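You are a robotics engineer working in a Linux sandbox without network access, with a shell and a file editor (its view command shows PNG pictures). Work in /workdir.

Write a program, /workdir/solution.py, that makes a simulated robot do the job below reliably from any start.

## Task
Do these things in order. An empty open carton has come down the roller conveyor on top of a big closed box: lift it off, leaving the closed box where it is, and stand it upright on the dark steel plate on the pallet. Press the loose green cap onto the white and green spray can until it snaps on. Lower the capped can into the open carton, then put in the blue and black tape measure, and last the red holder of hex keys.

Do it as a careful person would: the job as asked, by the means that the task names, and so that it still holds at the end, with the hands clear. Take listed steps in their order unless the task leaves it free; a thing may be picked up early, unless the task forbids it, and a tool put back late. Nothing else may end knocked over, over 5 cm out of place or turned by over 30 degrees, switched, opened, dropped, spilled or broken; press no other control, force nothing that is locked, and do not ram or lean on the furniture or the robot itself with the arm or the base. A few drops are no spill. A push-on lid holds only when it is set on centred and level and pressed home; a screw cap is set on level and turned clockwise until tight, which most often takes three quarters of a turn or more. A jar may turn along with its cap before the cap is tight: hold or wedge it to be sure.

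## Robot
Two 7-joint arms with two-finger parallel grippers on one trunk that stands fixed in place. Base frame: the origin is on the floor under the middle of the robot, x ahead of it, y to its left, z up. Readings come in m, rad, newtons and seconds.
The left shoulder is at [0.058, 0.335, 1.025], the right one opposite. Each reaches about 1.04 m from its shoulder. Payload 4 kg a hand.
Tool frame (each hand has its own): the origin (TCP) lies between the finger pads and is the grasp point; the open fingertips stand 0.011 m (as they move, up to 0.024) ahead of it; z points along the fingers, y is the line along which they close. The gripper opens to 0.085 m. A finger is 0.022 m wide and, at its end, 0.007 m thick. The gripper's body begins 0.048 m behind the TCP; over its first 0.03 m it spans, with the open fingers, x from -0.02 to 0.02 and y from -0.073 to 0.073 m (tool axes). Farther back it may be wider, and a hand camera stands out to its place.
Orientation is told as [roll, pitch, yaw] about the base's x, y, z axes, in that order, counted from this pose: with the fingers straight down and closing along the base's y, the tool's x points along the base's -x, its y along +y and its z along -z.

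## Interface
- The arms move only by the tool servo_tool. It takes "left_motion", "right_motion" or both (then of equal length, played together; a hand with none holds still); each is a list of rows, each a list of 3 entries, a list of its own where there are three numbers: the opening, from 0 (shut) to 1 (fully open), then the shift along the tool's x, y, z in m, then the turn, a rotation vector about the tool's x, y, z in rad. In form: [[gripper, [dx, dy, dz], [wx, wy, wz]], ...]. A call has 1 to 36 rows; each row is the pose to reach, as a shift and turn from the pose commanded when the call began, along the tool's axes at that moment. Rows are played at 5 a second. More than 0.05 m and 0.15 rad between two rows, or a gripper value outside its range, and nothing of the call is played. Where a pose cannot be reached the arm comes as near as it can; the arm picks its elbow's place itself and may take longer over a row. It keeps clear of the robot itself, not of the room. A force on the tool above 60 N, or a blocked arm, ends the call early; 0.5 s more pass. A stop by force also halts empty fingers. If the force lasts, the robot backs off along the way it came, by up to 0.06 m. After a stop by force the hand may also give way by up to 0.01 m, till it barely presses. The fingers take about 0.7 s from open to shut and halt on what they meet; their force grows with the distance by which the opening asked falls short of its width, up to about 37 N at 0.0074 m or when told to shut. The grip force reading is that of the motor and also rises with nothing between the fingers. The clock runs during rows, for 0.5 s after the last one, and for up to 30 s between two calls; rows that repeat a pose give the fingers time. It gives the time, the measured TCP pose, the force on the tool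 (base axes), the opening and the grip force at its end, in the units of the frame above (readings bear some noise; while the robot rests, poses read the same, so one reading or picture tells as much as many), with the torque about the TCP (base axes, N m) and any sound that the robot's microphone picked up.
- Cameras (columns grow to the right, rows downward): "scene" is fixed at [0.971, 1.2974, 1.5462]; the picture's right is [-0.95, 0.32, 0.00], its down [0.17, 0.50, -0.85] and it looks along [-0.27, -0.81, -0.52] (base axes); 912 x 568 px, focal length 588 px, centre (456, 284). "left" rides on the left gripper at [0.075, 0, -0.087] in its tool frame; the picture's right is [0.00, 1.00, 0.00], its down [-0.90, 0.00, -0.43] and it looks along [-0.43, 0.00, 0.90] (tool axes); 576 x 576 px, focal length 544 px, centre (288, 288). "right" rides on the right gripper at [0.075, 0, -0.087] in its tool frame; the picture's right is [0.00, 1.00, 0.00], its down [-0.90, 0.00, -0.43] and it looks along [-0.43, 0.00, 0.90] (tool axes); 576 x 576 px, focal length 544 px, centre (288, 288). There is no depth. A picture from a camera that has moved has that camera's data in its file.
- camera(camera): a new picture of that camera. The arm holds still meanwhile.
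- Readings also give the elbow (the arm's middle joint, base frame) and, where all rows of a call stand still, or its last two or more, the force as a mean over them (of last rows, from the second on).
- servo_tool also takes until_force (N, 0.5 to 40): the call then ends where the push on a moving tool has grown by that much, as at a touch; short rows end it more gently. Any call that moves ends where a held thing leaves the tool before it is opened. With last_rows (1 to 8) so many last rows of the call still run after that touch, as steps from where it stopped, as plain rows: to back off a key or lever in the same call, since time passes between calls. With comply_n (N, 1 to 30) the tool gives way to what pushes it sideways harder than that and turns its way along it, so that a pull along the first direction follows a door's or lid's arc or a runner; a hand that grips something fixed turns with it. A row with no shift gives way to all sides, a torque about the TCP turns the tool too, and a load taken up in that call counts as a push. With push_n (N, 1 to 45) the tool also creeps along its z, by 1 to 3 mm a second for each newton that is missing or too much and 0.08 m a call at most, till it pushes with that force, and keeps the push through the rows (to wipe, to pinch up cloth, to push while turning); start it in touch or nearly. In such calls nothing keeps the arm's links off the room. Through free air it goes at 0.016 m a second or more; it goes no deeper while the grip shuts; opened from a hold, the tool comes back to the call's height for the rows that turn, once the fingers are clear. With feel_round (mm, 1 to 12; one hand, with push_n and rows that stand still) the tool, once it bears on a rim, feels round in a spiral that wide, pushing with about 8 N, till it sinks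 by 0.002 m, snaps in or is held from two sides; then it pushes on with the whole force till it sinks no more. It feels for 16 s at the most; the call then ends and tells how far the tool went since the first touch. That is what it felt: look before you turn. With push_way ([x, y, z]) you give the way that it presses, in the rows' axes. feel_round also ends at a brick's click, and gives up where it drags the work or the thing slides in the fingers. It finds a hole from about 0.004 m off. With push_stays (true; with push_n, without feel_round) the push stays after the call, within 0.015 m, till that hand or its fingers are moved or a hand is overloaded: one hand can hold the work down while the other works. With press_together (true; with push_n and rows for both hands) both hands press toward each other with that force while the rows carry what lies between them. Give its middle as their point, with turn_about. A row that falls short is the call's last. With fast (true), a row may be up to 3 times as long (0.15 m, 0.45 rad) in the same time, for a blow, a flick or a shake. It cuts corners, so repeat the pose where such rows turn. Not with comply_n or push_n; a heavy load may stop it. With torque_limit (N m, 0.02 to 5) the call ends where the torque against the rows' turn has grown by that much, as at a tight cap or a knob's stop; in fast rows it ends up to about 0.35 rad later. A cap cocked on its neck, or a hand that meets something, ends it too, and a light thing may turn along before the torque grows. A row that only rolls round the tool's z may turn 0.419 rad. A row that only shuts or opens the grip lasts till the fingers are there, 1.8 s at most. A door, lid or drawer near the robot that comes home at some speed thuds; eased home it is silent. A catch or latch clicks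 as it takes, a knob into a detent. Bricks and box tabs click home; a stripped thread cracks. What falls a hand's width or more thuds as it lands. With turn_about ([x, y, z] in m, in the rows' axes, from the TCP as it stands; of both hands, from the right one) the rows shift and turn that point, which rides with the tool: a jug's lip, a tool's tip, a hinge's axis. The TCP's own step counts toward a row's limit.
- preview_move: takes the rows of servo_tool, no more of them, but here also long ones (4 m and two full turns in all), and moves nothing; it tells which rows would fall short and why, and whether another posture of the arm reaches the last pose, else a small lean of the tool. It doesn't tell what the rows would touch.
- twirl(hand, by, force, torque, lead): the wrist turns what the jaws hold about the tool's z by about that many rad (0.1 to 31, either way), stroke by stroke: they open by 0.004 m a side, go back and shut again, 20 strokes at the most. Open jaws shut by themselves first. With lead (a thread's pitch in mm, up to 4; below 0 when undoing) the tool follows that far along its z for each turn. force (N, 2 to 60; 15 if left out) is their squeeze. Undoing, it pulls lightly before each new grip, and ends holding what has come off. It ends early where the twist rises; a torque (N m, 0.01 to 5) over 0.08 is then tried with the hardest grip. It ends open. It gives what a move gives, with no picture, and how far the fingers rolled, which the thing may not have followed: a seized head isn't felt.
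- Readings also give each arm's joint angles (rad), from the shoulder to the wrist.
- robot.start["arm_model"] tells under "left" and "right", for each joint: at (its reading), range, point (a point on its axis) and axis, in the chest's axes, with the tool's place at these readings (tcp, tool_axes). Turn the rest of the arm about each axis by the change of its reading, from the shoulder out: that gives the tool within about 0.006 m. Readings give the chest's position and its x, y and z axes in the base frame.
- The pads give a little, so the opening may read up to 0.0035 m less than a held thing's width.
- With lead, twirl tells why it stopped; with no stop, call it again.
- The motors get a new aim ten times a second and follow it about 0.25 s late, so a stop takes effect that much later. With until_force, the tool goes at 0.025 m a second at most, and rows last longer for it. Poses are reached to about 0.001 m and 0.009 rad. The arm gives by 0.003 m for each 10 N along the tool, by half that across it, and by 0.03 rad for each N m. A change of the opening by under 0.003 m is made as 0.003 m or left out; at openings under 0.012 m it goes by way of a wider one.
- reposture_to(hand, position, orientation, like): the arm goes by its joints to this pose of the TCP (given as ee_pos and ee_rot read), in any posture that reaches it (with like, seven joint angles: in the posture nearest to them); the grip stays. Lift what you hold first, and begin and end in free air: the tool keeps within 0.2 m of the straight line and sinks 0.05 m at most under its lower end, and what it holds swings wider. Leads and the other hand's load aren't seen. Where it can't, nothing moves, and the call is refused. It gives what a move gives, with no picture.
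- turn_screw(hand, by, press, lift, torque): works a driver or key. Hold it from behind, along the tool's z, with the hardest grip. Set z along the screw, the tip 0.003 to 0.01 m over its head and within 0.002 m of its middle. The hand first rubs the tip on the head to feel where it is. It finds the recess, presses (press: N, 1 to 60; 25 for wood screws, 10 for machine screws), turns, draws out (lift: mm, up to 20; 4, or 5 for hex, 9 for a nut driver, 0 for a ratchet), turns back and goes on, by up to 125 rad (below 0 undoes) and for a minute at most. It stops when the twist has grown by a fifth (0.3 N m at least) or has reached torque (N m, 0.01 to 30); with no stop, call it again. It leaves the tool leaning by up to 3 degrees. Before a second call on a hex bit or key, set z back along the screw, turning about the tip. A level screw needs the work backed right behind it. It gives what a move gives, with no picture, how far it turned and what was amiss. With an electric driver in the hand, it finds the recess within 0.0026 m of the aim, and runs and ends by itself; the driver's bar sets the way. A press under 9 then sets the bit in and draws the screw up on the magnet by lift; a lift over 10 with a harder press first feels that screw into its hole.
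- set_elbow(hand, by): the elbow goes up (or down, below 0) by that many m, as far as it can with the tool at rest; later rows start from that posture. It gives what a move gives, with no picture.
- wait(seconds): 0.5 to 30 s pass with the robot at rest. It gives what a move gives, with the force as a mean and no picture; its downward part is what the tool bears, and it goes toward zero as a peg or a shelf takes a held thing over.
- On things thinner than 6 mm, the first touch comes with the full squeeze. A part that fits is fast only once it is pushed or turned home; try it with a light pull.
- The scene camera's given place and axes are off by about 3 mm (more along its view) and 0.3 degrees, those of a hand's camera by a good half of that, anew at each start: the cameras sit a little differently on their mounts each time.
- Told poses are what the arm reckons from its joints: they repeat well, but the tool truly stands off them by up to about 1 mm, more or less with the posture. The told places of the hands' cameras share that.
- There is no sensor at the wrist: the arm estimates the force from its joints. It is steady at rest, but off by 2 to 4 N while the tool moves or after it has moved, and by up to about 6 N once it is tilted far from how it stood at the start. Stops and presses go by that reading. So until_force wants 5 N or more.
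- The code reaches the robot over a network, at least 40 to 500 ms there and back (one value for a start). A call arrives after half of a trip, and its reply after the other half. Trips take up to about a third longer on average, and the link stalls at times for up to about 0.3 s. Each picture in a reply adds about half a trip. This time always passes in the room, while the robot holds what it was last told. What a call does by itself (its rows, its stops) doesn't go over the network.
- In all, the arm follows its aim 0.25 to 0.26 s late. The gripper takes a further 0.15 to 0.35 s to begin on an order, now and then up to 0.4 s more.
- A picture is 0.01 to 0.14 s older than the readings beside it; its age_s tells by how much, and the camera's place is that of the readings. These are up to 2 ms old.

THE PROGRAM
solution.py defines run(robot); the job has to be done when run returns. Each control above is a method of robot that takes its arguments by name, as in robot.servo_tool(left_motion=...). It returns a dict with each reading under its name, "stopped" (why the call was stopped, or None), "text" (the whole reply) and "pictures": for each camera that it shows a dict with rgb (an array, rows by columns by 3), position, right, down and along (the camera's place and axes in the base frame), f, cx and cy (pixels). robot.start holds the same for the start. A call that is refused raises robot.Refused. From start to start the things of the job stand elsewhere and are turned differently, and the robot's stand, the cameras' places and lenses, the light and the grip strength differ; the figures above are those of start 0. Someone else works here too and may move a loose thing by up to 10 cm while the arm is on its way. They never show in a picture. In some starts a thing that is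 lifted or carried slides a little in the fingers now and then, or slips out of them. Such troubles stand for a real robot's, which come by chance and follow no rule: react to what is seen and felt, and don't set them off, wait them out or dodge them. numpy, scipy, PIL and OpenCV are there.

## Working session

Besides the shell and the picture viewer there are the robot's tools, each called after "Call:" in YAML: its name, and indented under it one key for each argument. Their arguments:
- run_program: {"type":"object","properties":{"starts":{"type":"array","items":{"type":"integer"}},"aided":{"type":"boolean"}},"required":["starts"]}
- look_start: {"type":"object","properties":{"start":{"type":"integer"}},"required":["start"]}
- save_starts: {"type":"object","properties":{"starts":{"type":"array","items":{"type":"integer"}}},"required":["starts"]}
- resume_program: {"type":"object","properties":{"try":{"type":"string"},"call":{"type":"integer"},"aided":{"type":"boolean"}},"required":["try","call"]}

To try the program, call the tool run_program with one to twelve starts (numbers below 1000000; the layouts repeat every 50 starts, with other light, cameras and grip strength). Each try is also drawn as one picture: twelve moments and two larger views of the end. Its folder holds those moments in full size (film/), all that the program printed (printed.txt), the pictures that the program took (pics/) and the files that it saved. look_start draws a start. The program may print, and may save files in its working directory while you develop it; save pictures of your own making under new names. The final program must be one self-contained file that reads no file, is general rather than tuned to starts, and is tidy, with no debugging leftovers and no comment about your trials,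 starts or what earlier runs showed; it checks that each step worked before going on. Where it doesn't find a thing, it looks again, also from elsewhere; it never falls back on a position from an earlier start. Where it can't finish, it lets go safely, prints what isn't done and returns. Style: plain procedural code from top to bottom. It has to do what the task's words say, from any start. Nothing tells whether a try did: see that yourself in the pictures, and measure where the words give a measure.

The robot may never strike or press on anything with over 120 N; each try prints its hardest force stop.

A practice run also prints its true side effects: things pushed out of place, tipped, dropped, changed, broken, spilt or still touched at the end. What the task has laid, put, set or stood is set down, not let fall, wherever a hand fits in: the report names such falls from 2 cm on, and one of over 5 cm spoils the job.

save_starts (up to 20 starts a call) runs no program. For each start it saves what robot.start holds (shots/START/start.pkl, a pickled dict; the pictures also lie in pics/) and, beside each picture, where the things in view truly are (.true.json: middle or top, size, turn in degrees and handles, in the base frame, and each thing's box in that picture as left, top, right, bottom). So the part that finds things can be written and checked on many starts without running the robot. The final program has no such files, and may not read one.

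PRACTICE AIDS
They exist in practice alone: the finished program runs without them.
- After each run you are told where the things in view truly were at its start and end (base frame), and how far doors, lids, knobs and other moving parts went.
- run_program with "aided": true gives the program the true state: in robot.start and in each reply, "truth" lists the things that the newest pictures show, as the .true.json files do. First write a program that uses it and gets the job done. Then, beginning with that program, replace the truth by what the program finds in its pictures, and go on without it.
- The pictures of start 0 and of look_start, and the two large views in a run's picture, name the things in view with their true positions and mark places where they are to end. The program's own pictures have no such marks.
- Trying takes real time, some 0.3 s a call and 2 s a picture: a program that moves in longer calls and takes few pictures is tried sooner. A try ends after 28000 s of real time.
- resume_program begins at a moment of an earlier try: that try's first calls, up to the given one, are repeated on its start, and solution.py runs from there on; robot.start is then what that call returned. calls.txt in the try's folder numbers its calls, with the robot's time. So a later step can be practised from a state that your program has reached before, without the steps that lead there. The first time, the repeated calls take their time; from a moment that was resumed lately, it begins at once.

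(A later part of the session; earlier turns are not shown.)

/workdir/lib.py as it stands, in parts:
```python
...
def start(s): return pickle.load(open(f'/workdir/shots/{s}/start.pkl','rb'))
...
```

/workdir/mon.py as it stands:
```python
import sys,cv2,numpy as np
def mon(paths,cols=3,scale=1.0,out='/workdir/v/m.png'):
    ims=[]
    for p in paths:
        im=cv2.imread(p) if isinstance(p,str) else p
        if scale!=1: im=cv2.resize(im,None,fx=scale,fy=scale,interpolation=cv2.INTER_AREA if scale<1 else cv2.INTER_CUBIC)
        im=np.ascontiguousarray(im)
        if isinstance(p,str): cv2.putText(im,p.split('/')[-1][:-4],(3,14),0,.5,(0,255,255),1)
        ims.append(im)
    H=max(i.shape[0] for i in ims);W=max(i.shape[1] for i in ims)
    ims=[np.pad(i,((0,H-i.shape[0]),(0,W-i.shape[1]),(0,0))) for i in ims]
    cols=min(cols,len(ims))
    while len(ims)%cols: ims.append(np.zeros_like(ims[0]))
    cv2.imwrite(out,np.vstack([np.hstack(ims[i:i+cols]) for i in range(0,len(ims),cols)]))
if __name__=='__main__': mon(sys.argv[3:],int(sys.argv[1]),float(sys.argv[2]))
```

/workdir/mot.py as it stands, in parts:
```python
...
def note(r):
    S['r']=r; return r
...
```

```bash
cd /workdir; cat $(ls -d runs/* | tail -1)/printed.txt | grep -v "^left_\|^right_\|^chest" | cut -c1-600
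```

```text
-0.04 0 94.1 [0.4238, -0.3759, 0.8903] 0.066 36.9 [0.9, -0.8, 0.6] None None
-0.02 0 96.2 [0.4245, -0.3762, 0.8829] 0.066 36.8 [1.8, -1.3, 1.3] stopped in row 7 (right hand): the force on the tool changed by as much as was asked; the commanded pose now lies on the row's line, as far along as the tool got None
    [('chain ', [0.424, -0.376, 0.809], 0), ('lid', [0.425, -0.376, 0.882], 0)]
-0.0012 0 97.6 [0.4246, -0.3762, 0.8828] 0.066 36.7 [1.7, -1.2, 3.0] None None
-0.0012 0 98.9 [0.4244, -0.3761, 0.8828] 0.066 36.4 [2.3, -1.6, 4.9] None None
-0.0012 0 100.1 [0.4246, -0.3761, 0.8827] 0.066 37.2 [1.4, -1.7, 9.6] None None
-0.0012 0 101.3 [0.4247, -0.376, 0.8826] 0.066 36.9 [1.1, -1.7, 11.4] None None
-0.0012 0 102.6 [0.4243, -0.3763, 0.8816] 0.066 36.4 [0.5, -2.2, 12.0] None snap
time: 102.6
right joints allow a turn about the tool's z of: [4.363, -4.189]
heard: snap dict_keys(['stopped', 'text', 'time', 'left_ee_pos', 'left_ee_rot', 'left_contact_force', 'left_mean force', 'left_torque', 'left_grip_width', 'left_finger_force', 'left_joint angles', 'left_elbow', 'right_ee_pos', 'right_ee_rot', 'right_contact_force', 'right_mean force', 'right_torque', 'right_grip_width', 'right_finger_force', 'right_joint angles', 'right_elbow', "right joints allow a turn about the tool's z of", 'chest position', 'chest axes', 'heard', 'truth', 'pictures'])
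    [('chain ', [0.424, -0.376, 0.809], 0), ('lid', [0.424, -0.376, 0.881], 0)]
0.002 0 104.0 [0.4244, -0.3763, 0.8816] 0.066 36.8 [0.5, -1.2, 7.8] None None
0.002 0 105.3 [0.4243, -0.3763, 0.8816] 0.066 36.3 [2.2, -1.5, 3.5] None None
0.002 0 106.5 [0.4239, -0.3762, 0.8817] 0.066 36.6 [1.7, -1.0, -2.2] None None
0.002 0 107.8 [0.4241, -0.3764, 0.8841] 0.066 37.0 [1.8, -2.0, -3.2] None None
0.002 0 109.0 [0.4239, -0.3762, 0.8859] 0.066 37.1 [1.8, -2.4, -2.7] None None
0.002 0 110.2 [0.424, -0.3763, 0.8881] 0.066 36.8 [1.8, -1.9, -2.8] None None
0.002 0 111.5 [0.4239, -0.3762, 0.8901] 0.066 37.0 [1.8, -2.1, -2.8] None None
0.002 0 112.7 [0.4241, -0.3764, 0.8921] 0.066 37.1 [2.7, -1.8, -2.4] None None
0.01 0 114.8 [0.4242, -0.3766, 0.9026] 0.066 36.6 [1.2, -0.7, -1.7] None None
    [('chain ', [0.424, -0.376, 0.83], 0), ('lid', [0.424, -0.376, 0.902], 0)]
-0.04 0 117.4 [0.424, -0.3761, 0.8818] 0.066 36.4 [0.4, 0.4, 0.1] stopped in row 9 (right hand): the force on the tool changed by as much as was asked; the commanded pose now lies on the row's line, as far along as the tool got None
    [('chain ', [0.424, -0.376, 0.809], 0), ('lid', [0.424, -0.376, 0.881], 0)]
0.003 0 118.8 [0.4241, -0.3763, 0.8846] 0.066 37.1 [0.0, 0.8, -0.5] None None
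0 1 120.9 [0.4241, -0.3763, 0.8845] 0.0852 0.0 [0.8, 1.1, 2.4] None None
    [('chain ', [0.424, -0.376, 0.809], 0), ('lid', [0.424, -0.376, 0.881], 0)]
0 0.74 123.1 [0.4241, -0.3766, 0.8846] 0.066 10.9 [0.8, 0.8, 2.1] None None
    [('chain ', [0.424, -0.376, 0.809], 0), ('lid', [0.424, -0.376, 0.881], 0)]
0.002 0.74 124.6 [0.4243, -0.3767, 0.8856] 0.066 10.4 [1.1, 0.6, -0.9] None None
0.002 0.74 125.8 [0.424, -0.3758, 0.8872] 0.066 10.7 [1.2, 0.9, -0.9] None None
0.002 0.74 127.1 [0.4243, -0.3758, 0.8894] 0.066 10.6 [1.3, 0.1, -1.3] None None
0.002 0.74 128.3 [0.4239, -0.3758, 0.8917] 0.066 10.1 [2.0, -0.3, -1.3] None None
0.002 0.74 129.6 [0.4238, -0.3758, 0.8938] 0.066 10.5 [1.1, -0.8, -1.6] None None
0.02 0.74 131.6 [0.4241, -0.3762, 0.9145] 0.066 10.6 [1.1, -1.2, -2.0] None None
    [('chain ', [0.424, -0.376, 0.838], 0), ('lid', [0.424, -0.376, 0.911], 0)]
```

```bash
cd /workdir; cat runs/008_start0/calls.txt | sed -n 50,75p | tr '\n' ';'; cat > exp3.py <<'E'
def mv(robot,rows,**kw):
    r=note(robot.servo_tool(right_motion=[[0,list(a),list(b)] for a,b in rows],**kw))
    print(rows[-1],r['time'],r['right_ee_pos'],r['right_grip_width'],r['right_contact_force'],r['right_torque'],r['stopped'],r.get('heard'))
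    tr(robot)
def tr(robot,cam='right'):
    r=robot.camera(camera=cam)
    print('   ',[(t['name'][:6],t.get('centre'),t.get('tilt')) for t in r['truth'] if t['name'][:4] in('lid','chai')])
def run(robot):
    note(robot.start); Z=(0,0,0)
    mv(robot,[((0,0,-.05),Z),((0,0,-.1),Z)])
    mv(robot,[((.05,0,0),Z),((.1,0,0),Z),((.05,0,0),Z),(Z,Z),((0,.05,0),Z),(Z,Z)])
    for k in range(3):
        mv(robot,[(Z,(0,.14,0)),(Z,(0,.28,0))])
    mv(robot,[(Z,(0,-.14*i,0)) for i in range(1,7)])
    for k in range(2):
        mv(robot,[(Z,(.14,0,0)),(Z,(.28,0,0))])
    mv(robot,[(Z,(-.14*i,0,0)) for i in range(1,5)])
    mv(robot,[((0,0,-.1),Z),((0,0,-.1),Z),(Z,Z),(Z,Z)],fast=True)
    mv(robot,[((0,0,-.15),Z),(Z,Z),((0,0,-.15),Z),(Z,Z)],fast=True)
E
cat mot.py exp3.py > solution.py
```

```text
50 92.0 s camera;51 94.1 s servo_tool;52 96.2 s servo_tool;53 96.3 s camera;54 97.6 s servo_tool;55 98.9 s servo_tool;56 100.1 s servo_tool;57 101.3 s servo_tool;58 102.6 s servo_tool;59 102.7 s camera;60 104.0 s servo_tool;61 105.3 s servo_tool;62 106.5 s servo_tool;63 107.8 s servo_tool;64 109.0 s servo_tool;65 110.2 s servo_tool;66 111.5 s servo_tool;67 112.7 s servo_tool;68 114.8 s servo_tool;69 114.9 s camera;70 117.4 s servo_tool;71 117.5 s camera;72 118.8 s servo_tool;73 120.9 s servo_tool;74 121.0 s camera;75 123.1 s servo_tool;
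```

Call:
resume_program:
  try: "runs/008_start0"
  call: 62
  aided: true

```text
start 0: the program ran to its end; ended at 126 s after 22 calls; force stops 0; side effects: lube/cap is still touched; picture: runs/009_start0/film.png
truly, at the start (base frame, m): open cardboard box middle [0.922, 0.478, 0.93], turned -135.0 degrees; steel plate top [0.63, -0.912, 0.728], turned -135.0 degrees; chain lube can middle [0.424, -0.376, 0.809], turned 140.0 degrees; tape measure middle [0.712, -0.416, 0.761], turned -97.0 degrees; hex key set middle [0.508, -0.457, 0.742], turned 40.0 degrees; cardboard box middle [0.926, 0.477, 0.695], turned -135.0 degrees
truly, at the end (base frame, m): open cardboard box middle [0.306, -0.818, 0.818], turned 45.0 degrees; steel plate top [0.63, -0.912, 0.728], turned -135.0 degrees; chain lube can middle [0.415, -0.376, 0.91], turned 140.0 degrees; tape measure middle [0.712, -0.416, 0.761], turned -97.0 degrees; hex key set middle [0.508, -0.457, 0.742], turned 40.0 degrees; cardboard box middle [0.926, 0.477, 0.695], turned -135.0 degrees; lid middle [0.424, -0.376, 0.982], turned -135.0 degrees
((0, 0, -0.1), (0, 0, 0)) 107.6 [0.4236, -0.3751, 0.9824] 0.066 [1.8, -1.0, -3.0] [0.07, 0.25, -0.08] None None
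    [('chain ', [0.424, -0.375, 0.91], 0), ('lid', [0.424, -0.375, 0.982], 0)]
((0, 0, 0), (0, 0, 0)) 109.7 [0.4238, -0.3756, 0.9828] 0.066 [0.6, -0.7, -0.7] [0.16, 0.17, 0.07] None None
    [('chain ', [0.424, -0.375, 0.91], 0), ('lid', [0.424, -0.375, 0.982], 0)]
((0, 0, 0), (0, 0.28, 0)) 111.0 [0.4238, -0.3762, 0.9823] 0.066 [-0.2, -0.3, -3.1] [-0.06, 0.12, -0.07] None None
    [('chain ', [0.444, -0.376, 0.912], 16), ('lid', [0.424, -0.376, 0.981], 16)]
((0, 0, 0), (0, 0.28, 0)) 112.3 [0.4238, -0.3758, 0.9826] 0.066 [1.9, -1.3, -2.3] [-0.02, 0.64, -0.1] None None
    [('chain ', [0.462, -0.376, 0.92], 32), ('lid', [0.424, -0.376, 0.982], 32)]
((0, 0, 0), (0, 0.28, 0)) 113.8 [0.4242, -0.376, 0.9824] 0.066 [-1.0, 1.2, -2.9] [-0.25, 0.32, -0.28] None None
    [('chain ', [0.472, -0.377, 0.927], 41), ('lid', [0.425, -0.376, 0.982], 41)]
((0, 0, 0), (0, -0.8400000000000001, 0)) 116.4 [0.4243, -0.3762, 0.9829] 0.066 [0.7, -0.5, -0.3] [0.21, -0.07, -0.04] None None
    [('chain ', [0.415, -0.376, 0.91], 8), ('lid', [0.424, -0.376, 0.981], 8)]
((0, 0, 0), (0.28, 0, 0)) 117.7 [0.4244, -0.3755, 0.9832] 0.066 [1.7, 0.8, -0.9] [-0.37, 0.15, -0.04] None None
    [('chain ', [0.415, -0.356, 0.914], 18), ('lid', [0.425, -0.375, 0.982], 18)]
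((0, 0, 0), (0.28, 0, 0)) 118.9 [0.4246, -0.3757, 0.9827] 0.066 [0.1, -1.1, -1.7] [0.01, 0.04, -0.11] None None
    [('chain ', [0.417, -0.338, 0.921], 33), ('lid', [0.425, -0.376, 0.982], 33)]
((0, 0, 0), (-0.56, 0, 0)) 120.7 [0.4244, -0.3763, 0.9828] 0.066 [1.4, -1.7, -2.5] [0.34, 0.35, -0.05] None None
    [('chain ', [0.415, -0.376, 0.91], 8), ('lid', [0.425, -0.376, 0.982], 8)]
((0, 0, 0), (0, 0, 0)) 122.6 [0.4243, -0.3762, 0.9827] 0.066 [1.5, 1.4, -3.6] [-0.15, -0.06, 0.04] None None
    [('chain ', [0.414, -0.376, 0.91], 8), ('lid', [0.424, -0.376, 0.982], 8)]
((0, 0, 0), (0, 0, 0)) 125.7 [0.4239, -0.3762, 0.9828] 0.066 [0.5, -1.0, -2.8] [0.09, 0.09, 0.0] None None
    [('chain ', [0.415, -0.376, 0.91], 8), ('lid', [0.424, -0.376, 0.982], 8)]
```

```bash
cd /workdir; cat $(ls -d runs/* | tail -1)/printed.txt | grep -v "^left_\|^right_\|^chest" | cut -c1-600
```

```text
((0, 0, -0.1), (0, 0, 0)) 107.6 [0.4236, -0.3751, 0.9824] 0.066 [1.8, -1.0, -3.0] [0.07, 0.25, -0.08] None None
    [('chain ', [0.424, -0.375, 0.91], 0), ('lid', [0.424, -0.375, 0.982], 0)]
((0, 0, 0), (0, 0, 0)) 109.7 [0.4238, -0.3756, 0.9828] 0.066 [0.6, -0.7, -0.7] [0.16, 0.17, 0.07] None None
    [('chain ', [0.424, -0.375, 0.91], 0), ('lid', [0.424, -0.375, 0.982], 0)]
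((0, 0, 0), (0, 0.28, 0)) 111.0 [0.4238, -0.3762, 0.9823] 0.066 [-0.2, -0.3, -3.1] [-0.06, 0.12, -0.07] None None
    [('chain ', [0.444, -0.376, 0.912], 16), ('lid', [0.424, -0.376, 0.981], 16)]
((0, 0, 0), (0, 0.28, 0)) 112.3 [0.4238, -0.3758, 0.9826] 0.066 [1.9, -1.3, -2.3] [-0.02, 0.64, -0.1] None None
    [('chain ', [0.462, -0.376, 0.92], 32), ('lid', [0.424, -0.376, 0.982], 32)]
((0, 0, 0), (0, 0.28, 0)) 113.8 [0.4242, -0.376, 0.9824] 0.066 [-1.0, 1.2, -2.9] [-0.25, 0.32, -0.28] None None
    [('chain ', [0.472, -0.377, 0.927], 41), ('lid', [0.425, -0.376, 0.982], 41)]
((0, 0, 0), (0, -0.8400000000000001, 0)) 116.4 [0.4243, -0.3762, 0.9829] 0.066 [0.7, -0.5, -0.3] [0.21, -0.07, -0.04] None None
    [('chain ', [0.415, -0.376, 0.91], 8), ('lid', [0.424, -0.376, 0.981], 8)]
((0, 0, 0), (0.28, 0, 0)) 117.7 [0.4244, -0.3755, 0.9832] 0.066 [1.7, 0.8, -0.9] [-0.37, 0.15, -0.04] None None
    [('chain ', [0.415, -0.356, 0.914], 18), ('lid', [0.425, -0.375, 0.982], 18)]
((0, 0, 0), (0.28, 0, 0)) 118.9 [0.4246, -0.3757, 0.9827] 0.066 [0.1, -1.1, -1.7] [0.01, 0.04, -0.11] None None
    [('chain ', [0.417, -0.338, 0.921], 33), ('lid', [0.425, -0.376, 0.982], 33)]
((0, 0, 0), (-0.56, 0, 0)) 120.7 [0.4244, -0.3763, 0.9828] 0.066 [1.4, -1.7, -2.5] [0.34, 0.35, -0.05] None None
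    [('chain ', [0.415, -0.376, 0.91], 8), ('lid', [0.425, -0.376, 0.982], 8)]
((0, 0, 0), (0, 0, 0)) 122.6 [0.4243, -0.3762, 0.9827] 0.066 [1.5, 1.4, -3.6] [-0.15, -0.06, 0.04] None None
    [('chain ', [0.414, -0.376, 0.91], 8), ('lid', [0.424, -0.376, 0.982], 8)]
((0, 0, 0), (0, 0, 0)) 125.7 [0.4239, -0.3762, 0.9828] 0.066 [0.5, -1.0, -2.8] [0.09, 0.09, 0.0] None None
    [('chain ', [0.415, -0.376, 0.91], 8), ('lid', [0.424, -0.376, 0.982], 8)]
```

```bash
cd /workdir
mkdir -p src; cat > src/a_base.py <<'E'
"""Moves an open carton from the conveyor to the steel plate, caps the spray can and packs the carton."""
import cv2
import numpy as np
from scipy.optimize import least_squares
from scipy.spatial.transform import Rotation

UP = np.array([0.0, 0.0, 1.0])
FINGERS_DOWN = np.diag([1.0, -1.0, -1.0])
SHOULDER = {"left": np.array([0.058, 0.335, 1.025]), "right": np.array([0.058, -0.335, 1.025])}
UPPER_ARM, FOREARM, WRIST_TO_TCP = 0.421, 0.314, 0.309
REACH = 0.722
CAMERA_AT = np.array([0.075, 0.0, -0.087])
CAMERA_PITCH = 0.444
FULL_OPENING = 0.085

state = {}


class GiveUp(Exception):
    """A step cannot be finished."""


def wrap(angle):
    return (angle + np.pi) % (2 * np.pi) - np.pi


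def flat(angle):
    """Level unit vector that points along the angle."""
    return np.stack([np.cos(angle), np.sin(angle), np.zeros_like(angle)], -1)


def yawed(angle):
    return Rotation.from_rotvec(np.multiply.outer(angle, UP)).as_matrix()


def tool_axes(heading, tilt, cant=0.0):
    """Tool axes with the camera's side toward heading and the fingers tilted that way from straight down."""
    angles = np.stack(np.broadcast_arrays(heading, -np.asarray(tilt), cant), -1)
    return Rotation.from_euler("ZYX", angles).as_matrix() @ FINGERS_DOWN


def tool_angles(axes):
    heading, pitch, cant = Rotation.from_matrix(axes @ FINGERS_DOWN).as_euler("ZYX")
    return heading, -pitch, cant


def bearing(hand, point):
    offset = point - SHOULDER[hand]
    return np.arctan2(offset[..., 1], offset[..., 0])


def within_reach(hand, point, axes):
    """The point, drawn level toward the shoulder as far as the arm's length asks."""
    wrist = point - WRIST_TO_TCP * axes[..., 2] - SHOULDER[hand]
    radius = np.hypot(wrist[..., 0], wrist[..., 1])
    allowed = np.sqrt(np.maximum(REACH ** 2 - wrist[..., 2] ** 2, 0.01))
    return point - wrist * [1, 1, 0] * np.maximum(1 - allowed / radius, 0)[..., None]


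def tool_pose(hand):
    reading = state["reading"]
    turn = Rotation.from_euler("xyz", reading[hand + "_ee_rot"]).as_matrix()
    return np.array(reading[hand + "_ee_pos"]), turn @ np.diag([-1.0, 1.0, -1.0])


def send(hand, rows, **options):
    state["reading"] = state["robot"].servo_tool(**{hand + "_motion": rows}, **options)
    return state["reading"]


def leg(hand, start, end, speed):
    """Poses from start to end, one a row; long ways swing round the shoulder and spare the wrist's stop."""
    ends = []
    for point, axes in (start, end):
        heading, tilt, cant = tool_angles(axes)
        azimuth = bearing(hand, point)
        ends.append([azimuth, np.hypot(*(point - SHOULDER[hand])[:2]), point[2], wrap(heading - azimuth), tilt, cant])
    if abs(ends[0][3]) > 2.6:
        last_joint = state["reading"][hand + "_joint angles"][6] * (1 if hand == "right" else -1)
        ends[0][3] = last_joint + wrap(ends[0][3] - last_joint)
    share = np.linspace(0, 1, 200)[:, None]
    azimuth, radius, height, roll, tilt, cant = (np.array(ends[0]) * (1 - share) + np.array(ends[1]) * share).T
    points = SHOULDER[hand] * [1, 1, 0] + radius[:, None] * flat(azimuth) + height[:, None] * UP
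    if abs(ends[1][0] - ends[0][0]) < 0.6:
        points = start[0] * (1 - share) + end[0] * share
    axes = tool_axes(azimuth + roll, tilt, cant)
    points = within_reach(hand, points, axes)
    turns = Rotation.from_matrix(axes[:-1].transpose(0, 2, 1) @ axes[1:]).magnitude()
    effort = np.maximum(np.linalg.norm(np.diff(points, axis=0), axis=1) / 0.044, turns / 0.132) / speed
    effort = np.concatenate([[0], np.cumsum(effort)])
    count = max(1, int(np.ceil(effort[-1])))
    picks = np.minimum(np.searchsorted(effort, effort[-1] * np.arange(1, count + 1) / count), 199)
    picks[-1] = 199
    return [(points[i], axes[i]) for i in picks]


def move(hand, waypoints, speed=1.0, **options):
    poses, last = [], tool_pose(hand)
    for waypoint in waypoints:
        poses += leg(hand, last, waypoint, speed)
        last = poses[-1]
    origin, frame = tool_pose(hand)
    for first in range(0, len(poses), 36):
        part = poses[first:first + 36]
        rows = [[state["opening"][hand], (frame.T @ (point - origin)).tolist(),
                 Rotation.from_matrix(frame.T @ axes).as_rotvec().tolist()] for point, axes in part]
        reply = send(hand, rows, **options)
        origin, frame = part[-1]
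        point, axes = tool_pose(hand)
        if reply["stopped"] or np.linalg.norm(point - origin) > 0.01 or Rotation.from_matrix(frame.T @ axes).magnitude() > 0.05:
            print("short", hand, reply["stopped"], point - origin, reply[hand + "_joint angles"])
            return False
    return True


def view_pose(hand, target, distance, dip, swing=0.0):
    """Tool pose whose camera looks at the target from that distance, dipping that much under the level."""
    heading = bearing(hand, target) + swing
    axes = tool_axes(heading, np.pi / 2 - dip + CAMERA_PITCH)
    camera = target - distance * (np.cos(dip) * flat(heading) - np.sin(dip) * UP)
    return camera - axes @ CAMERA_AT, axes


def snapshot(hand):
    return state["robot"].camera(camera=hand)["pictures"][hand]
E
cat > exp4.py <<'E'
import pickle,time
def run(robot):
    state.update(robot=robot,reading=robot.start,opening={'left':1,'right':1})
    log=[]
    def shot(h,tag):
        r=robot.camera(camera=h); log.append((tag,r['pictures'][h],r['truth']))
        print(tag,r['time'],state['reading'][h+'_joint angles'])
    T={t['name']:t for t in robot.start['truth']}
    for az in (60,15):
        move('left',[view_pose('left',SHOULDER['left']*[1,1,0]+.72*flat(np.radians(az))+1.02*UP,.57,np.radians(68))]); shot('left','scan')
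    c=np.array(T['open cardboard box']['centre'])+.09*UP
    move('left',[view_pose('left',c,.5,np.radians(62))]); shot('left','carton')
    for az in (50,15,-20,-55):
        move('right',[view_pose('right',SHOULDER['right']*[1,1,0]+.63*flat(np.radians(az))+.728*UP,.62,np.radians(75))]); shot('right','survey')
    rng=np.random.default_rng(int(abs(T['chain lube can']['centre'][0])*1000))
    for n in ('chain lube can','tape measure','hex key set'):
        c=np.array(T[n]['centre'])
        move('right',[view_pose('right',c+rng.uniform(-.04,.04,3)*[1,1,0],.4,np.radians(75))]); shot('right','hover '+n)
    pickle.dump(log,open('log.pkl','wb'))
E
cat src/a_base.py exp4.py > solution.py
```

```text
(no output)
```

Call:
run_program:
  starts: [1,2,4,8,12,16,27,34,38,40,44,48]
  aided: true

```text
start 1: the program crashed; ended at 2 s after 2 calls; force stops 0; side effects: none; picture: runs/010_start1/film.png
truly, at the start (base frame, m): open cardboard box middle [0.922, 0.407, 0.93], turned -135.0 degrees; steel plate top [0.63, -0.983, 0.728], turned -135.0 degrees; chain lube can middle [0.453, -0.566, 0.809], turned 7.0 degrees; tape measure middle [0.764, -0.466, 0.761], turned 107.0 degrees; hex key set middle [0.652, -0.571, 0.742], turned 106.0 degrees; cardboard box middle [0.926, 0.407, 0.695], turned -135.0 degrees
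truly, at the end (base frame, m): open cardboard box middle [0.922, 0.407, 0.93], turned -135.0 degrees; steel plate top [0.63, -0.983, 0.728], turned -135.0 degrees; chain lube can middle [0.453, -0.566, 0.809], turned 7.0 degrees; tape measure middle [0.764, -0.466, 0.761], turned 107.0 degrees; hex key set middle [0.652, -0.571, 0.742], turned 106.0 degrees; cardboard box middle [0.926, 0.407, 0.695], turned -135.0 degrees
short left None [ 0.10918635 -0.73468365 -0.20590844] [0.578, 0.464, -0.072, 0.66, -0.035, 2.047, 2.136]
Traceback (most recent call last):
  File "solution.py", line 135, in run
    move('left',[view_pose('left',SHOULDER['left']*[1,1,0]+.72*flat(np.radians(az))+1.02*UP,.57,np.radians(68))]); shot('left','scan')
                                                                                                                   ~~~~^^^^^^^^^^^^^^^
  File "solution.py", line 132, in shot
    print(tag,r['time'],state['reading'][h+'_joint angles'])
              ~^^^^^^^^
KeyError: 'time'

start 2: the program crashed; ended at 2 s after 2 calls; force stops 0; side effects: none; picture: runs/010_start2/film.png
truly, at the start (base frame, m): open cardboard box middle [0.922, 0.478, 0.93], turned -135.0 degrees; steel plate top [0.63, -0.912, 0.728], turned -135.0 degrees; chain lube can middle [0.506, -0.539, 0.809], turned -80.0 degrees; tape measure middle [0.851, -0.486, 0.761], turned -113.0 degrees; hex key set middle [0.734, -0.591, 0.742], turned -25.0 degrees; cardboard box middle [0.926, 0.477, 0.695], turned -135.0 degrees
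truly, at the end (base frame, m): open cardboard box middle [0.922, 0.478, 0.93], turned -135.0 degrees; steel plate top [0.63, -0.912, 0.728], turned -135.0 degrees; chain lube can middle [0.506, -0.539, 0.809], turned -80.0 degrees; tape measure middle [0.851, -0.486, 0.761], turned -113.0 degrees; hex key set middle [0.734, -0.591, 0.742], turned -25.0 degrees; cardboard box middle [0.926, 0.477, 0.695], turned -135.0 degrees
short left None [ 0.11818635 -0.65548365 -0.19600844] [0.291, 0.394, -0.271, 0.756, 0.009, 2.049, 2.068]
Traceback (most recent call last):
  File "solution.py", line 135, in run
    move('left',[view_pose('left',SHOULDER['left']*[1,1,0]+.72*flat(np.radians(az))+1.02*UP,.57,np.radians(68))]); shot('left','scan')
                                                                                                                   ~~~~^^^^^^^^^^^^^^^
  File "solution.py", line 132, in shot
    print(tag,r['time'],state['reading'][h+'_joint angles'])
              ~^^^^^^^^
KeyError: 'time'

start 4: the program crashed; ended at 6 s after 2 calls; force stops 0; side effects: none; picture: runs/010_start4/film.png
truly, at the start (base frame, m): open cardboard box middle [0.364, 0.84, 0.93], turned -90.0 degrees; steel plate top [1.14, -0.35, 0.728], turned -90.0 degrees; chain lube can middle [0.598, -0.154, 0.809], turned -11.0 degrees; tape measure middle [0.724, -0.151, 0.761], turned -15.0 degrees; hex key set middle [0.884, -0.205, 0.742], turned -164.0 degrees; cardboard box middle [0.367, 0.842, 0.695], turned -90.0 degrees
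truly, at the end (base frame, m): open cardboard box middle [0.364, 0.84, 0.93], turned -90.0 degrees; steel plate top [1.14, -0.35, 0.728], turned -90.0 degrees; chain lube can middle [0.598, -0.154, 0.809], turned -11.0 degrees; tape measure middle [0.724, -0.151, 0.761], turned -15.0 degrees; hex key set middle [0.884, -0.205, 0.742], turned -164.0 degrees; cardboard box middle [0.367, 0.842, 0.695], turned -90.0 degrees
short left None [ 0.06578635 -0.47968365 -0.17210844] [-0.829, 0.297, -1.185, 0.993, 0.096, 2.049, 1.869]
Traceback (most recent call last):
  File "solution.py", line 135, in run
    move('left',[view_pose('left',SHOULDER['left']*[1,1,0]+.72*flat(np.radians(az))+1.02*UP,.57,np.radians(68))]); shot('left','scan')
                                                                                                                   ~~~~^^^^^^^^^^^^^^^
  File "solution.py", line 132, in shot
    print(tag,r['time'],state['reading'][h+'_joint angles'])
              ~^^^^^^^^
KeyError: 'time'

start 8: the program crashed; ended at 3 s after 2 calls; force stops 0; side effects: none; picture: runs/010_start8/film.png
truly, at the start (base frame, m): open cardboard box middle [0.922, 0.478, 0.93], turned -135.0 degrees; chain lube can middle [0.401, -0.374, 0.809], turned -83.0 degrees; tape measure middle [0.602, -0.402, 0.761], turned -35.0 degrees; hex key set middle [0.446, -0.617, 0.742], turned 85.0 degrees; cardboard box middle [0.926, 0.477, 0.695], turned -135.0 degrees
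truly, at the end (base frame, m): open cardboard box middle [0.922, 0.478, 0.93], turned -135.0 degrees; chain lube can middle [0.401, -0.374, 0.809], turned -83.0 degrees; tape measure middle [0.602, -0.402, 0.761], turned -35.0 degrees; hex key set middle [0.446, -0.617, 0.742], turned 85.0 degrees; cardboard box middle [0.926, 0.477, 0.695], turned -135.0 degrees
short left None [ 0.11878635 -0.65258365 -0.19580844] [0.274, 0.393, -0.293, 0.757, 0.017, 2.047, 2.054]
Traceback (most recent call last):
  File "solution.py", line 135, in run
    move('left',[view_pose('left',SHOULDER['left']*[1,1,0]+.72*flat(np.radians(az))+1.02*UP,.57,np.radians(68))]); shot('left','scan')
                                                                                                                   ~~~~^^^^^^^^^^^^^^^
  File "solution.py", line 132, in shot
    print(tag,r['time'],state['reading'][h+'_joint angles'])
              ~^^^^^^^^
KeyError: 'time'

start 12: the program crashed; ended at 3 s after 2 calls; force stops 0; side effects: none; picture: runs/010_start12/film.png
truly, at the start (base frame, m): open cardboard box middle [0.887, 0.443, 0.93], turned -135.0 degrees; steel plate top [0.594, -0.947, 0.728], turned -135.0 degrees; chain lube can middle [0.651, -0.524, 0.809], turned 103.0 degrees; tape measure middle [0.637, -0.361, 0.761], turned -90.0 degrees; hex key set middle [0.499, -0.658, 0.742], turned 106.0 degrees; cardboard box middle [0.89, 0.442, 0.695], turned -135.0 degrees
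truly, at the end (base frame, m): open cardboard box middle [0.887, 0.443, 0.93], turned -135.0 degrees; steel plate top [0.594, -0.947, 0.728], turned -135.0 degrees; chain lube can middle [0.651, -0.524, 0.809], turned 103.0 degrees; tape measure middle [0.637, -0.361, 0.761], turned -90.0 degrees; hex key set middle [0.499, -0.658, 0.742], turned 106.0 degrees; cardboard box middle [0.89, 0.442, 0.695], turned -135.0 degrees
short left None [ 0.11898635 -0.65938365 -0.19400844] [0.265, 0.408, -0.363, 0.737, 0.058, 2.054, 2.037]
Traceback (most recent call last):
  File "solution.py", line 135, in run
    move('left',[view_pose('left',SHOULDER['left']*[1,1,0]+.72*flat(np.radians(az))+1.02*UP,.57,np.radians(68))]); shot('left','scan')
                                                                                                                   ~~~~^^^^^^^^^^^^^^^
  File "solution.py", line 132, in shot
    print(tag,r['time'],state['reading'][h+'_joint angles'])
              ~^^^^^^^^
KeyError: 'time'

start 16: the program crashed; ended at 2 s after 2 calls; force stops 0; side effects: none; picture: runs/010_start16/film.png
truly, at the start (base frame, m): open cardboard box middle [0.264, 0.94, 0.93], turned -90.0 degrees; steel plate top [1.04, -0.25, 0.728], turned -90.0 degrees; chain lube can middle [0.626, -0.04, 0.809], turned -1.0 degrees; tape measure middle [0.812, 0.053, 0.761], turned -30.0 degrees; hex key set middle [0.802, 0.162, 0.742], turned 72.0 degrees; cardboard box middle [0.267, 0.942, 0.695], turned -90.0 degrees
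truly, at the end (base frame, m): open cardboard box middle [0.264, 0.94, 0.93], turned -90.0 degrees; steel plate top [1.04, -0.25, 0.728], turned -90.0 degrees; chain lube can middle [0.626, -0.04, 0.809], turned -1.0 degrees; tape measure middle [0.812, 0.053, 0.761], turned -30.0 degrees; hex key set middle [0.802, 0.162, 0.742], turned 72.0 degrees; cardboard box middle [0.267, 0.942, 0.695], turned -90.0 degrees
short left None [ 0.02518635 -0.29438365 -0.18260844] [-0.354, 0.152, 0.082, 1.038, 0.112, 2.053, -2.279]
Traceback (most recent call last):
  File "solution.py", line 135, in run
    move('left',[view_pose('left',SHOULDER['left']*[1,1,0]+.72*flat(np.radians(az))+1.02*UP,.57,np.radians(68))]); shot('left','scan')
                                                                                                                   ~~~~^^^^^^^^^^^^^^^
  File "solution.py", line 132, in shot
    print(tag,r['time'],state['reading'][h+'_joint angles'])
              ~^^^^^^^^
KeyError: 'time'

start 27: the program crashed; ended at 2 s after 2 calls; force stops 0; side effects: none; picture: runs/010_start27/film.png
truly, at the start (base frame, m): open cardboard box middle [0.922, 0.478, 0.93], turned -135.0 degrees; steel plate top [0.63, -0.912, 0.728], turned -135.0 degrees; chain lube can middle [0.51, -0.375, 0.809], turned -48.0 degrees; tape measure middle [0.501, -0.487, 0.761], turned 41.0 degrees; hex key set middle [0.62, -0.42, 0.742], turned 142.0 degrees; cardboard box middle [0.926, 0.477, 0.695], turned -135.0 degrees
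truly, at the end (base frame, m): open cardboard box middle [0.922, 0.478, 0.93], turned -135.0 degrees; steel plate top [0.63, -0.912, 0.728], turned -135.0 degrees; chain lube can middle [0.51, -0.375, 0.809], turned -48.0 degrees; tape measure middle [0.501, -0.487, 0.761], turned 41.0 degrees; hex key set middle [0.62, -0.42, 0.742], turned 142.0 degrees; cardboard box middle [0.926, 0.477, 0.695], turned -135.0 degrees
short left None [ 0.11778635 -0.62898365 -0.19280844] [0.195, 0.374, -0.326, 0.784, 0.016, 2.053, 2.049]
Traceback (most recent call last):
  File "solution.py", line 135, in run
    move('left',[view_pose('left',SHOULDER['left']*[1,1,0]+.72*flat(np.radians(az))+1.02*UP,.57,np.radians(68))]); shot('left','scan')
                                                                                                                   ~~~~^^^^^^^^^^^^^^^
  File "solution.py", line 132, in shot
    print(tag,r['time'],state['reading'][h+'_joint angles'])
              ~^^^^^^^^
KeyError: 'time'

start 34: the program crashed; ended at 4 s after 2 calls; force stops 0; side effects: none; picture: runs/010_start34/film.png
truly, at the start (base frame, m): open cardboard box middle [0.364, 0.74, 0.93], turned -90.0 degrees; steel plate top [1.14, -0.45, 0.728], turned -90.0 degrees; chain lube can middle [0.86, -0.14, 0.809], turned 101.0 degrees; tape measure middle [0.81, -0.231, 0.761], turned 158.0 degrees; hex key set middle [0.958, -0.015, 0.742], turned -99.0 degrees; cardboard box middle [0.367, 0.742, 0.695], turned -90.0 degrees
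truly, at the end (base frame, m): open cardboard box middle [0.364, 0.74, 0.93], turned -90.0 degrees; steel plate top [1.14, -0.45, 0.728], turned -90.0 degrees; chain lube can middle [0.86, -0.14, 0.809], turned 101.0 degrees; tape measure middle [0.81, -0.231, 0.761], turned 158.0 degrees; hex key set middle [0.958, -0.015, 0.742], turned -99.0 degrees; cardboard box middle [0.367, 0.742, 0.695], turned -90.0 degrees
short left None [ 0.03138635 -0.51238365 -0.17010844] [2.075, -0.159, 1.735, 1.114, 0.07, 2.053, 2.243]
Traceback (most recent call last):
  File "solution.py", line 135, in run
    move('left',[view_pose('left',SHOULDER['left']*[1,1,0]+.72*flat(np.radians(az))+1.02*UP,.57,np.radians(68))]); shot('left','scan')
                                                                                                                   ~~~~^^^^^^^^^^^^^^^
  File "solution.py", line 132, in shot
    print(tag,r['time'],state['reading'][h+'_joint angles'])
              ~^^^^^^^^
KeyError: 'time'

start 38: the program crashed; ended at 3 s after 2 calls; force stops 0; side effects: none; picture: runs/010_start38/film.png
truly, at the start (base frame, m): open cardboard box middle [0.922, 0.478, 0.93], turned -135.0 degrees; steel plate top [0.63, -0.912, 0.728], turned -135.0 degrees; chain lube can middle [0.607, -0.356, 0.809], turned 64.0 degrees; tape measure middle [0.719, -0.326, 0.761], turned 48.0 degrees; hex key set middle [0.389, -0.426, 0.742], turned -67.0 degrees; cardboard box middle [0.926, 0.477, 0.695], turned -135.0 degrees
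truly, at the end (base frame, m): open cardboard box middle [0.922, 0.478, 0.93], turned -135.0 degrees; steel plate top [0.63, -0.912, 0.728], turned -135.0 degrees; chain lube can middle [0.607, -0.356, 0.809], turned 64.0 degrees; tape measure middle [0.719, -0.326, 0.761], turned 48.0 degrees; hex key set middle [0.389, -0.426, 0.742], turned -67.0 degrees; cardboard box middle [0.926, 0.477, 0.695], turned -135.0 degrees
short left None [ 0.11698635 -0.61788365 -0.19090844] [0.185, 0.358, -0.281, 0.796, -0.012, 2.054, 2.061]
Traceback (most recent call last):
  File "solution.py", line 135, in run
    move('left',[view_pose('left',SHOULDER['left']*[1,1,0]+.72*flat(np.radians(az))+1.02*UP,.57,np.radians(68))]); shot('left','scan')
                                                                                                                   ~~~~^^^^^^^^^^^^^^^
  File "solution.py", line 132, in shot
    print(tag,r['time'],state['reading'][h+'_joint angles'])
              ~^^^^^^^^
KeyError: 'time'

start 40: the program crashed; ended at 5 s after 2 calls; force stops 0; side effects: none; picture: runs/010_start40/film.png
truly, at the start (base frame, m): open cardboard box middle [0.364, 0.99, 0.93], turned -90.0 degrees; steel plate top [1.14, -0.2, 0.728], turned -90.0 degrees; chain lube can middle [0.835, 0.113, 0.809], turned -69.0 degrees; tape measure middle [0.815, 0.264, 0.761], turned -149.0 degrees; hex key set middle [0.791, -0.113, 0.742], turned -38.0 degrees; cardboard box middle [0.367, 0.992, 0.695], turned -90.0 degrees
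truly, at the end (base frame, m): open cardboard box middle [0.364, 0.99, 0.93], turned -90.0 degrees; steel plate top [1.14, -0.2, 0.728], turned -90.0 degrees; chain lube can middle [0.835, 0.113, 0.809], turned -69.0 degrees; tape measure middle [0.815, 0.264, 0.761], turned -149.0 degrees; hex key set middle [0.791, -0.113, 0.742], turned -38.0 degrees; cardboard box middle [0.367, 0.992, 0.695], turned -90.0 degrees
short left None [-0.01531365 -0.24568365 -0.16850844] [-3.072, -0.218, -2.178, 0.993, 0.031, 2.056, -1.71]
Traceback (most recent call last):
  File "solution.py", line 135, in run
    move('left',[view_pose('left',SHOULDER['left']*[1,1,0]+.72*flat(np.radians(az))+1.02*UP,.57,np.radians(68))]); shot('left','scan')
                                                                                                                   ~~~~^^^^^^^^^^^^^^^
  File "solution.py", line 132, in shot
    print(tag,r['time'],state['reading'][h+'_joint angles'])
              ~^^^^^^^^
KeyError: 'time'

start 44: the program crashed; ended at 3 s after 2 calls; force stops 0; side effects: none; picture: runs/010_start44/film.png
truly, at the start (base frame, m): open cardboard box middle [0.922, 0.478, 0.93], turned -135.0 degrees; chain lube can middle [0.639, -0.525, 0.809], turned -118.0 degrees; tape measure middle [0.793, -0.47, 0.761], turned 129.0 degrees; hex key set middle [0.706, -0.348, 0.742], turned 64.0 degrees; cardboard box middle [0.926, 0.477, 0.695], turned -135.0 degrees
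truly, at the end (base frame, m): open cardboard box middle [0.922, 0.478, 0.93], turned -135.0 degrees; chain lube can middle [0.639, -0.525, 0.809], turned -118.0 degrees; tape measure middle [0.793, -0.47, 0.761], turned 129.0 degrees; hex key set middle [0.706, -0.348, 0.742], turned 64.0 degrees; cardboard box middle [0.926, 0.477, 0.695], turned -135.0 degrees
short left None [ 0.11768635 -0.64038365 -0.19420844] [0.241, 0.379, -0.293, 0.777, 0.01, 2.046, 2.065]
Traceback (most recent call last):
  File "solution.py", line 135, in run
    move('left',[view_pose('left',SHOULDER['left']*[1,1,0]+.72*flat(np.radians(az))+1.02*UP,.57,np.radians(68))]); shot('left','scan')
                                                                                                                   ~~~~^^^^^^^^^^^^^^^
  File "solution.py", line 132, in shot
    print(tag,r['time'],state['reading'][h+'_joint angles'])
              ~^^^^^^^^
KeyError: 'time'

start 48: the program crashed; ended at 3 s after 2 calls; force stops 0; side effects: none; picture: runs/010_start48/film.png
truly, at the start (base frame, m): open cardboard box middle [0.922, 0.478, 0.93], turned -135.0 degrees; steel plate top [0.63, -0.912, 0.728], turned -135.0 degrees; chain lube can middle [0.552, -0.443, 0.809], turned 11.0 degrees; tape measure middle [0.67, -0.297, 0.761], turned -49.0 degrees; hex key set middle [0.395, -0.526, 0.742], turned 130.0 degrees; cardboard box middle [0.926, 0.477, 0.695], turned -135.0 degrees
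truly, at the end (base frame, m): open cardboard box middle [0.922, 0.478, 0.93], turned -135.0 degrees; steel plate top [0.63, -0.912, 0.728], turned -135.0 degrees; chain lube can middle [0.552, -0.443, 0.809], turned 11.0 degrees; tape measure middle [0.67, -0.297, 0.761], turned -49.0 degrees; hex key set middle [0.395, -0.526, 0.742], turned 130.0 degrees; cardboard box middle [0.926, 0.477, 0.695], turned -135.0 degrees
short left None [ 0.11788635 -0.62598365 -0.19150844] [0.148, 0.375, -0.405, 0.784, 0.042, 2.051, 2.023]
Traceback (most recent call last):
  File "solution.py", line 135, in run
    move('left',[view_pose('left',SHOULDER['left']*[1,1,0]+.72*flat(np.radians(az))+1.02*UP,.57,np.radians(68))]); shot('left','scan')
                                                                                                                   ~~~~^^^^^^^^^^^^^^^
  File "solution.py", line 132, in shot
    print(tag,r['time'],state['reading'][h+'_joint angles'])
              ~^^^^^^^^
KeyError: 'time'
```

```bash
cd /workdir; ls runs; grep -l short runs/01*/printed.txt; cat runs/*start34/printed.txt; ls runs/*start34
```

```text
002_start1
005_start0
006_start0
007_start0
008_start0
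009_start0
010_start1
010_start12
010_start16
010_start2
010_start27
010_start34
010_start38
010_start4
010_start40
010_start44
010_start48
010_start8
runs/010_start1/printed.txt
runs/010_start12/printed.txt
runs/010_start16/printed.txt
runs/010_start2/printed.txt
runs/010_start27/printed.txt
runs/010_start34/printed.txt
runs/010_start38/printed.txt
runs/010_start4/printed.txt
runs/010_start40/printed.txt
runs/010_start44/printed.txt
runs/010_start48/printed.txt
runs/010_start8/printed.txt
short left None [ 0.03138635 -0.51238365 -0.17010844] [2.075, -0.159, 1.735, 1.114, 0.07, 2.053, 2.243]
Traceback (most recent call last):
  File "solution.py", line 135, in run
    move('left',[view_pose('left',SHOULDER['left']*[1,1,0]+.72*flat(np.radians(az))+1.02*UP,.57,np.radians(68))]); shot('left','scan')
                                                                                                                   ~~~~^^^^^^^^^^^^^^^
  File "solution.py", line 132, in shot
    print(tag,r['time'],state['reading'][h+'_joint angles'])
              ~^^^^^^^^
KeyError: 'time'
calls.txt
film
film.png
pics
printed.txt
solution.py
```

```bash
cd /workdir; rm -rf runs/010_*; python3 - <<'E'
s=open('exp4.py').read()
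s=s.replace("r['time']","state['reading']['time']")
s=s.replace("    for az in (60,15):","""    for h in ('left','right'):
        p,_=tool_pose(h); move(h,[(p*[1,1,0]+1.19*UP,tool_axes(bearing(h,p),0))])
    for az in (60,15):""")
open('exp4.py','w').write(s)
E
cat src/a_base.py exp4.py > solution.py
```

```text
(no output)
```

Call:
run_program:
  starts: [2,34]
  aided: true

```text
start 2: the program ran to its end; ended at 36 s after 22 calls; force stops 0; side effects: none; picture: runs/011_start2/film.png
truly, at the start (base frame, m): open cardboard box middle [0.922, 0.478, 0.93], turned -135.0 degrees; steel plate top [0.63, -0.912, 0.728], turned -135.0 degrees; chain lube can middle [0.506, -0.539, 0.809], turned -80.0 degrees; tape measure middle [0.851, -0.486, 0.761], turned -113.0 degrees; hex key set middle [0.734, -0.591, 0.742], turned -25.0 degrees; cardboard box middle [0.926, 0.477, 0.695], turned -135.0 degrees
truly, at the end (base frame, m): open cardboard box middle [0.922, 0.478, 0.93], turned -135.0 degrees; steel plate top [0.63, -0.912, 0.728], turned -135.0 degrees; chain lube can middle [0.506, -0.539, 0.809], turned -80.0 degrees; tape measure middle [0.851, -0.486, 0.761], turned -113.0 degrees; hex key set middle [0.734, -0.591, 0.742], turned -25.0 degrees; cardboard box middle [0.926, 0.477, 0.695], turned -135.0 degrees; lid middle [0.573, -0.262, 0.751], turned -135.0 degrees
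scan 14.1 [-0.387, 0.15, 0.977, 0.766, -0.318, 1.466, 0.157]
scan 16.8 [0.234, 0.129, 0.696, 0.761, -0.192, 1.454, 0.091]
carton 18.6 [0.178, 0.304, 0.6, 0.958, -0.354, 1.005, 0.195]
survey 21.6 [1.751, -0.201, 0.703, 1.7, 0.278, 0.901, -0.227]
survey 24.5 [1.44, -0.265, 0.887, 1.691, 0.445, 0.951, -0.377]
survey 26.6 [1.086, -0.37, 0.997, 1.684, 0.634, 1.026, -0.515]
survey 28.8 [0.653, -0.468, 1.011, 1.689, 0.819, 1.121, -0.668]
hover chain lube can 30.6 [0.689, -0.478, 0.71, 2.239, 0.873, 0.757, -0.888]
hover tape measure 34.3 [2.3, -0.689, 2.094, 1.515, 1.075, 0.691, -0.735]
hover hex key set 35.7 [2.114, -0.628, 2.176, 1.646, 1.096, 0.576, -0.819]

start 34: the program ran to its end; ended at 38 s after 22 calls; force stops 0; side effects: none; picture: runs/011_start34/film.png
truly, at the start (base frame, m): open cardboard box middle [0.364, 0.74, 0.93], turned -90.0 degrees; steel plate top [1.14, -0.45, 0.728], turned -90.0 degrees; chain lube can middle [0.86, -0.14, 0.809], turned 101.0 degrees; tape measure middle [0.81, -0.231, 0.761], turned 158.0 degrees; hex key set middle [0.958, -0.015, 0.742], turned -99.0 degrees; cardboard box middle [0.367, 0.742, 0.695], turned -90.0 degrees
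truly, at the end (base frame, m): open cardboard box middle [0.364, 0.74, 0.93], turned -90.0 degrees; steel plate top [1.14, -0.45, 0.728], turned -90.0 degrees; chain lube can middle [0.86, -0.14, 0.809], turned 101.0 degrees; tape measure middle [0.81, -0.231, 0.761], turned 158.0 degrees; hex key set middle [0.958, -0.015, 0.742], turned -99.0 degrees; cardboard box middle [0.367, 0.742, 0.695], turned -90.0 degrees; lid middle [0.64, -0.03, 0.751], turned -90.0 degrees
scan 12.9 [-0.403, 0.161, 0.972, 0.75, -0.326, 1.48, 0.155]
scan 16.3 [0.157, 0.119, 0.588, 0.777, -0.164, 1.442, 0.086]
carton 19.6 [-0.124, -0.599, 0.133, 1.634, 0.609, 1.309, -0.567]
survey 21.4 [1.087, -0.126, 0.192, 1.676, 0.047, 0.892, -0.04]
survey 23.6 [0.831, -0.154, 0.489, 1.691, 0.138, 0.878, -0.105]
survey 25.7 [0.55, -0.194, 0.738, 1.691, 0.262, 0.895, -0.208]
survey 28.5 [0.23, -0.25, 0.92, 1.679, 0.422, 0.946, -0.349]
hover chain lube can 34.0 [0.581, 0.658, 0.646, 1.15, -0.635, 0.777, 0.396]
hover tape measure 35.7 [0.576, 0.435, 0.632, 1.67, -0.686, 0.473, 0.586]
hover hex key set 37.5 [0.599, 0.881, 0.604, 0.922, -0.675, 0.771, 0.347]
```

```bash
cd /workdir; python3 mon.py 5 0.66 $(ls runs/*start2/pics/*.png runs/*start34/pics/*.png | grep -v 000_)
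```

```text
(no output)
```

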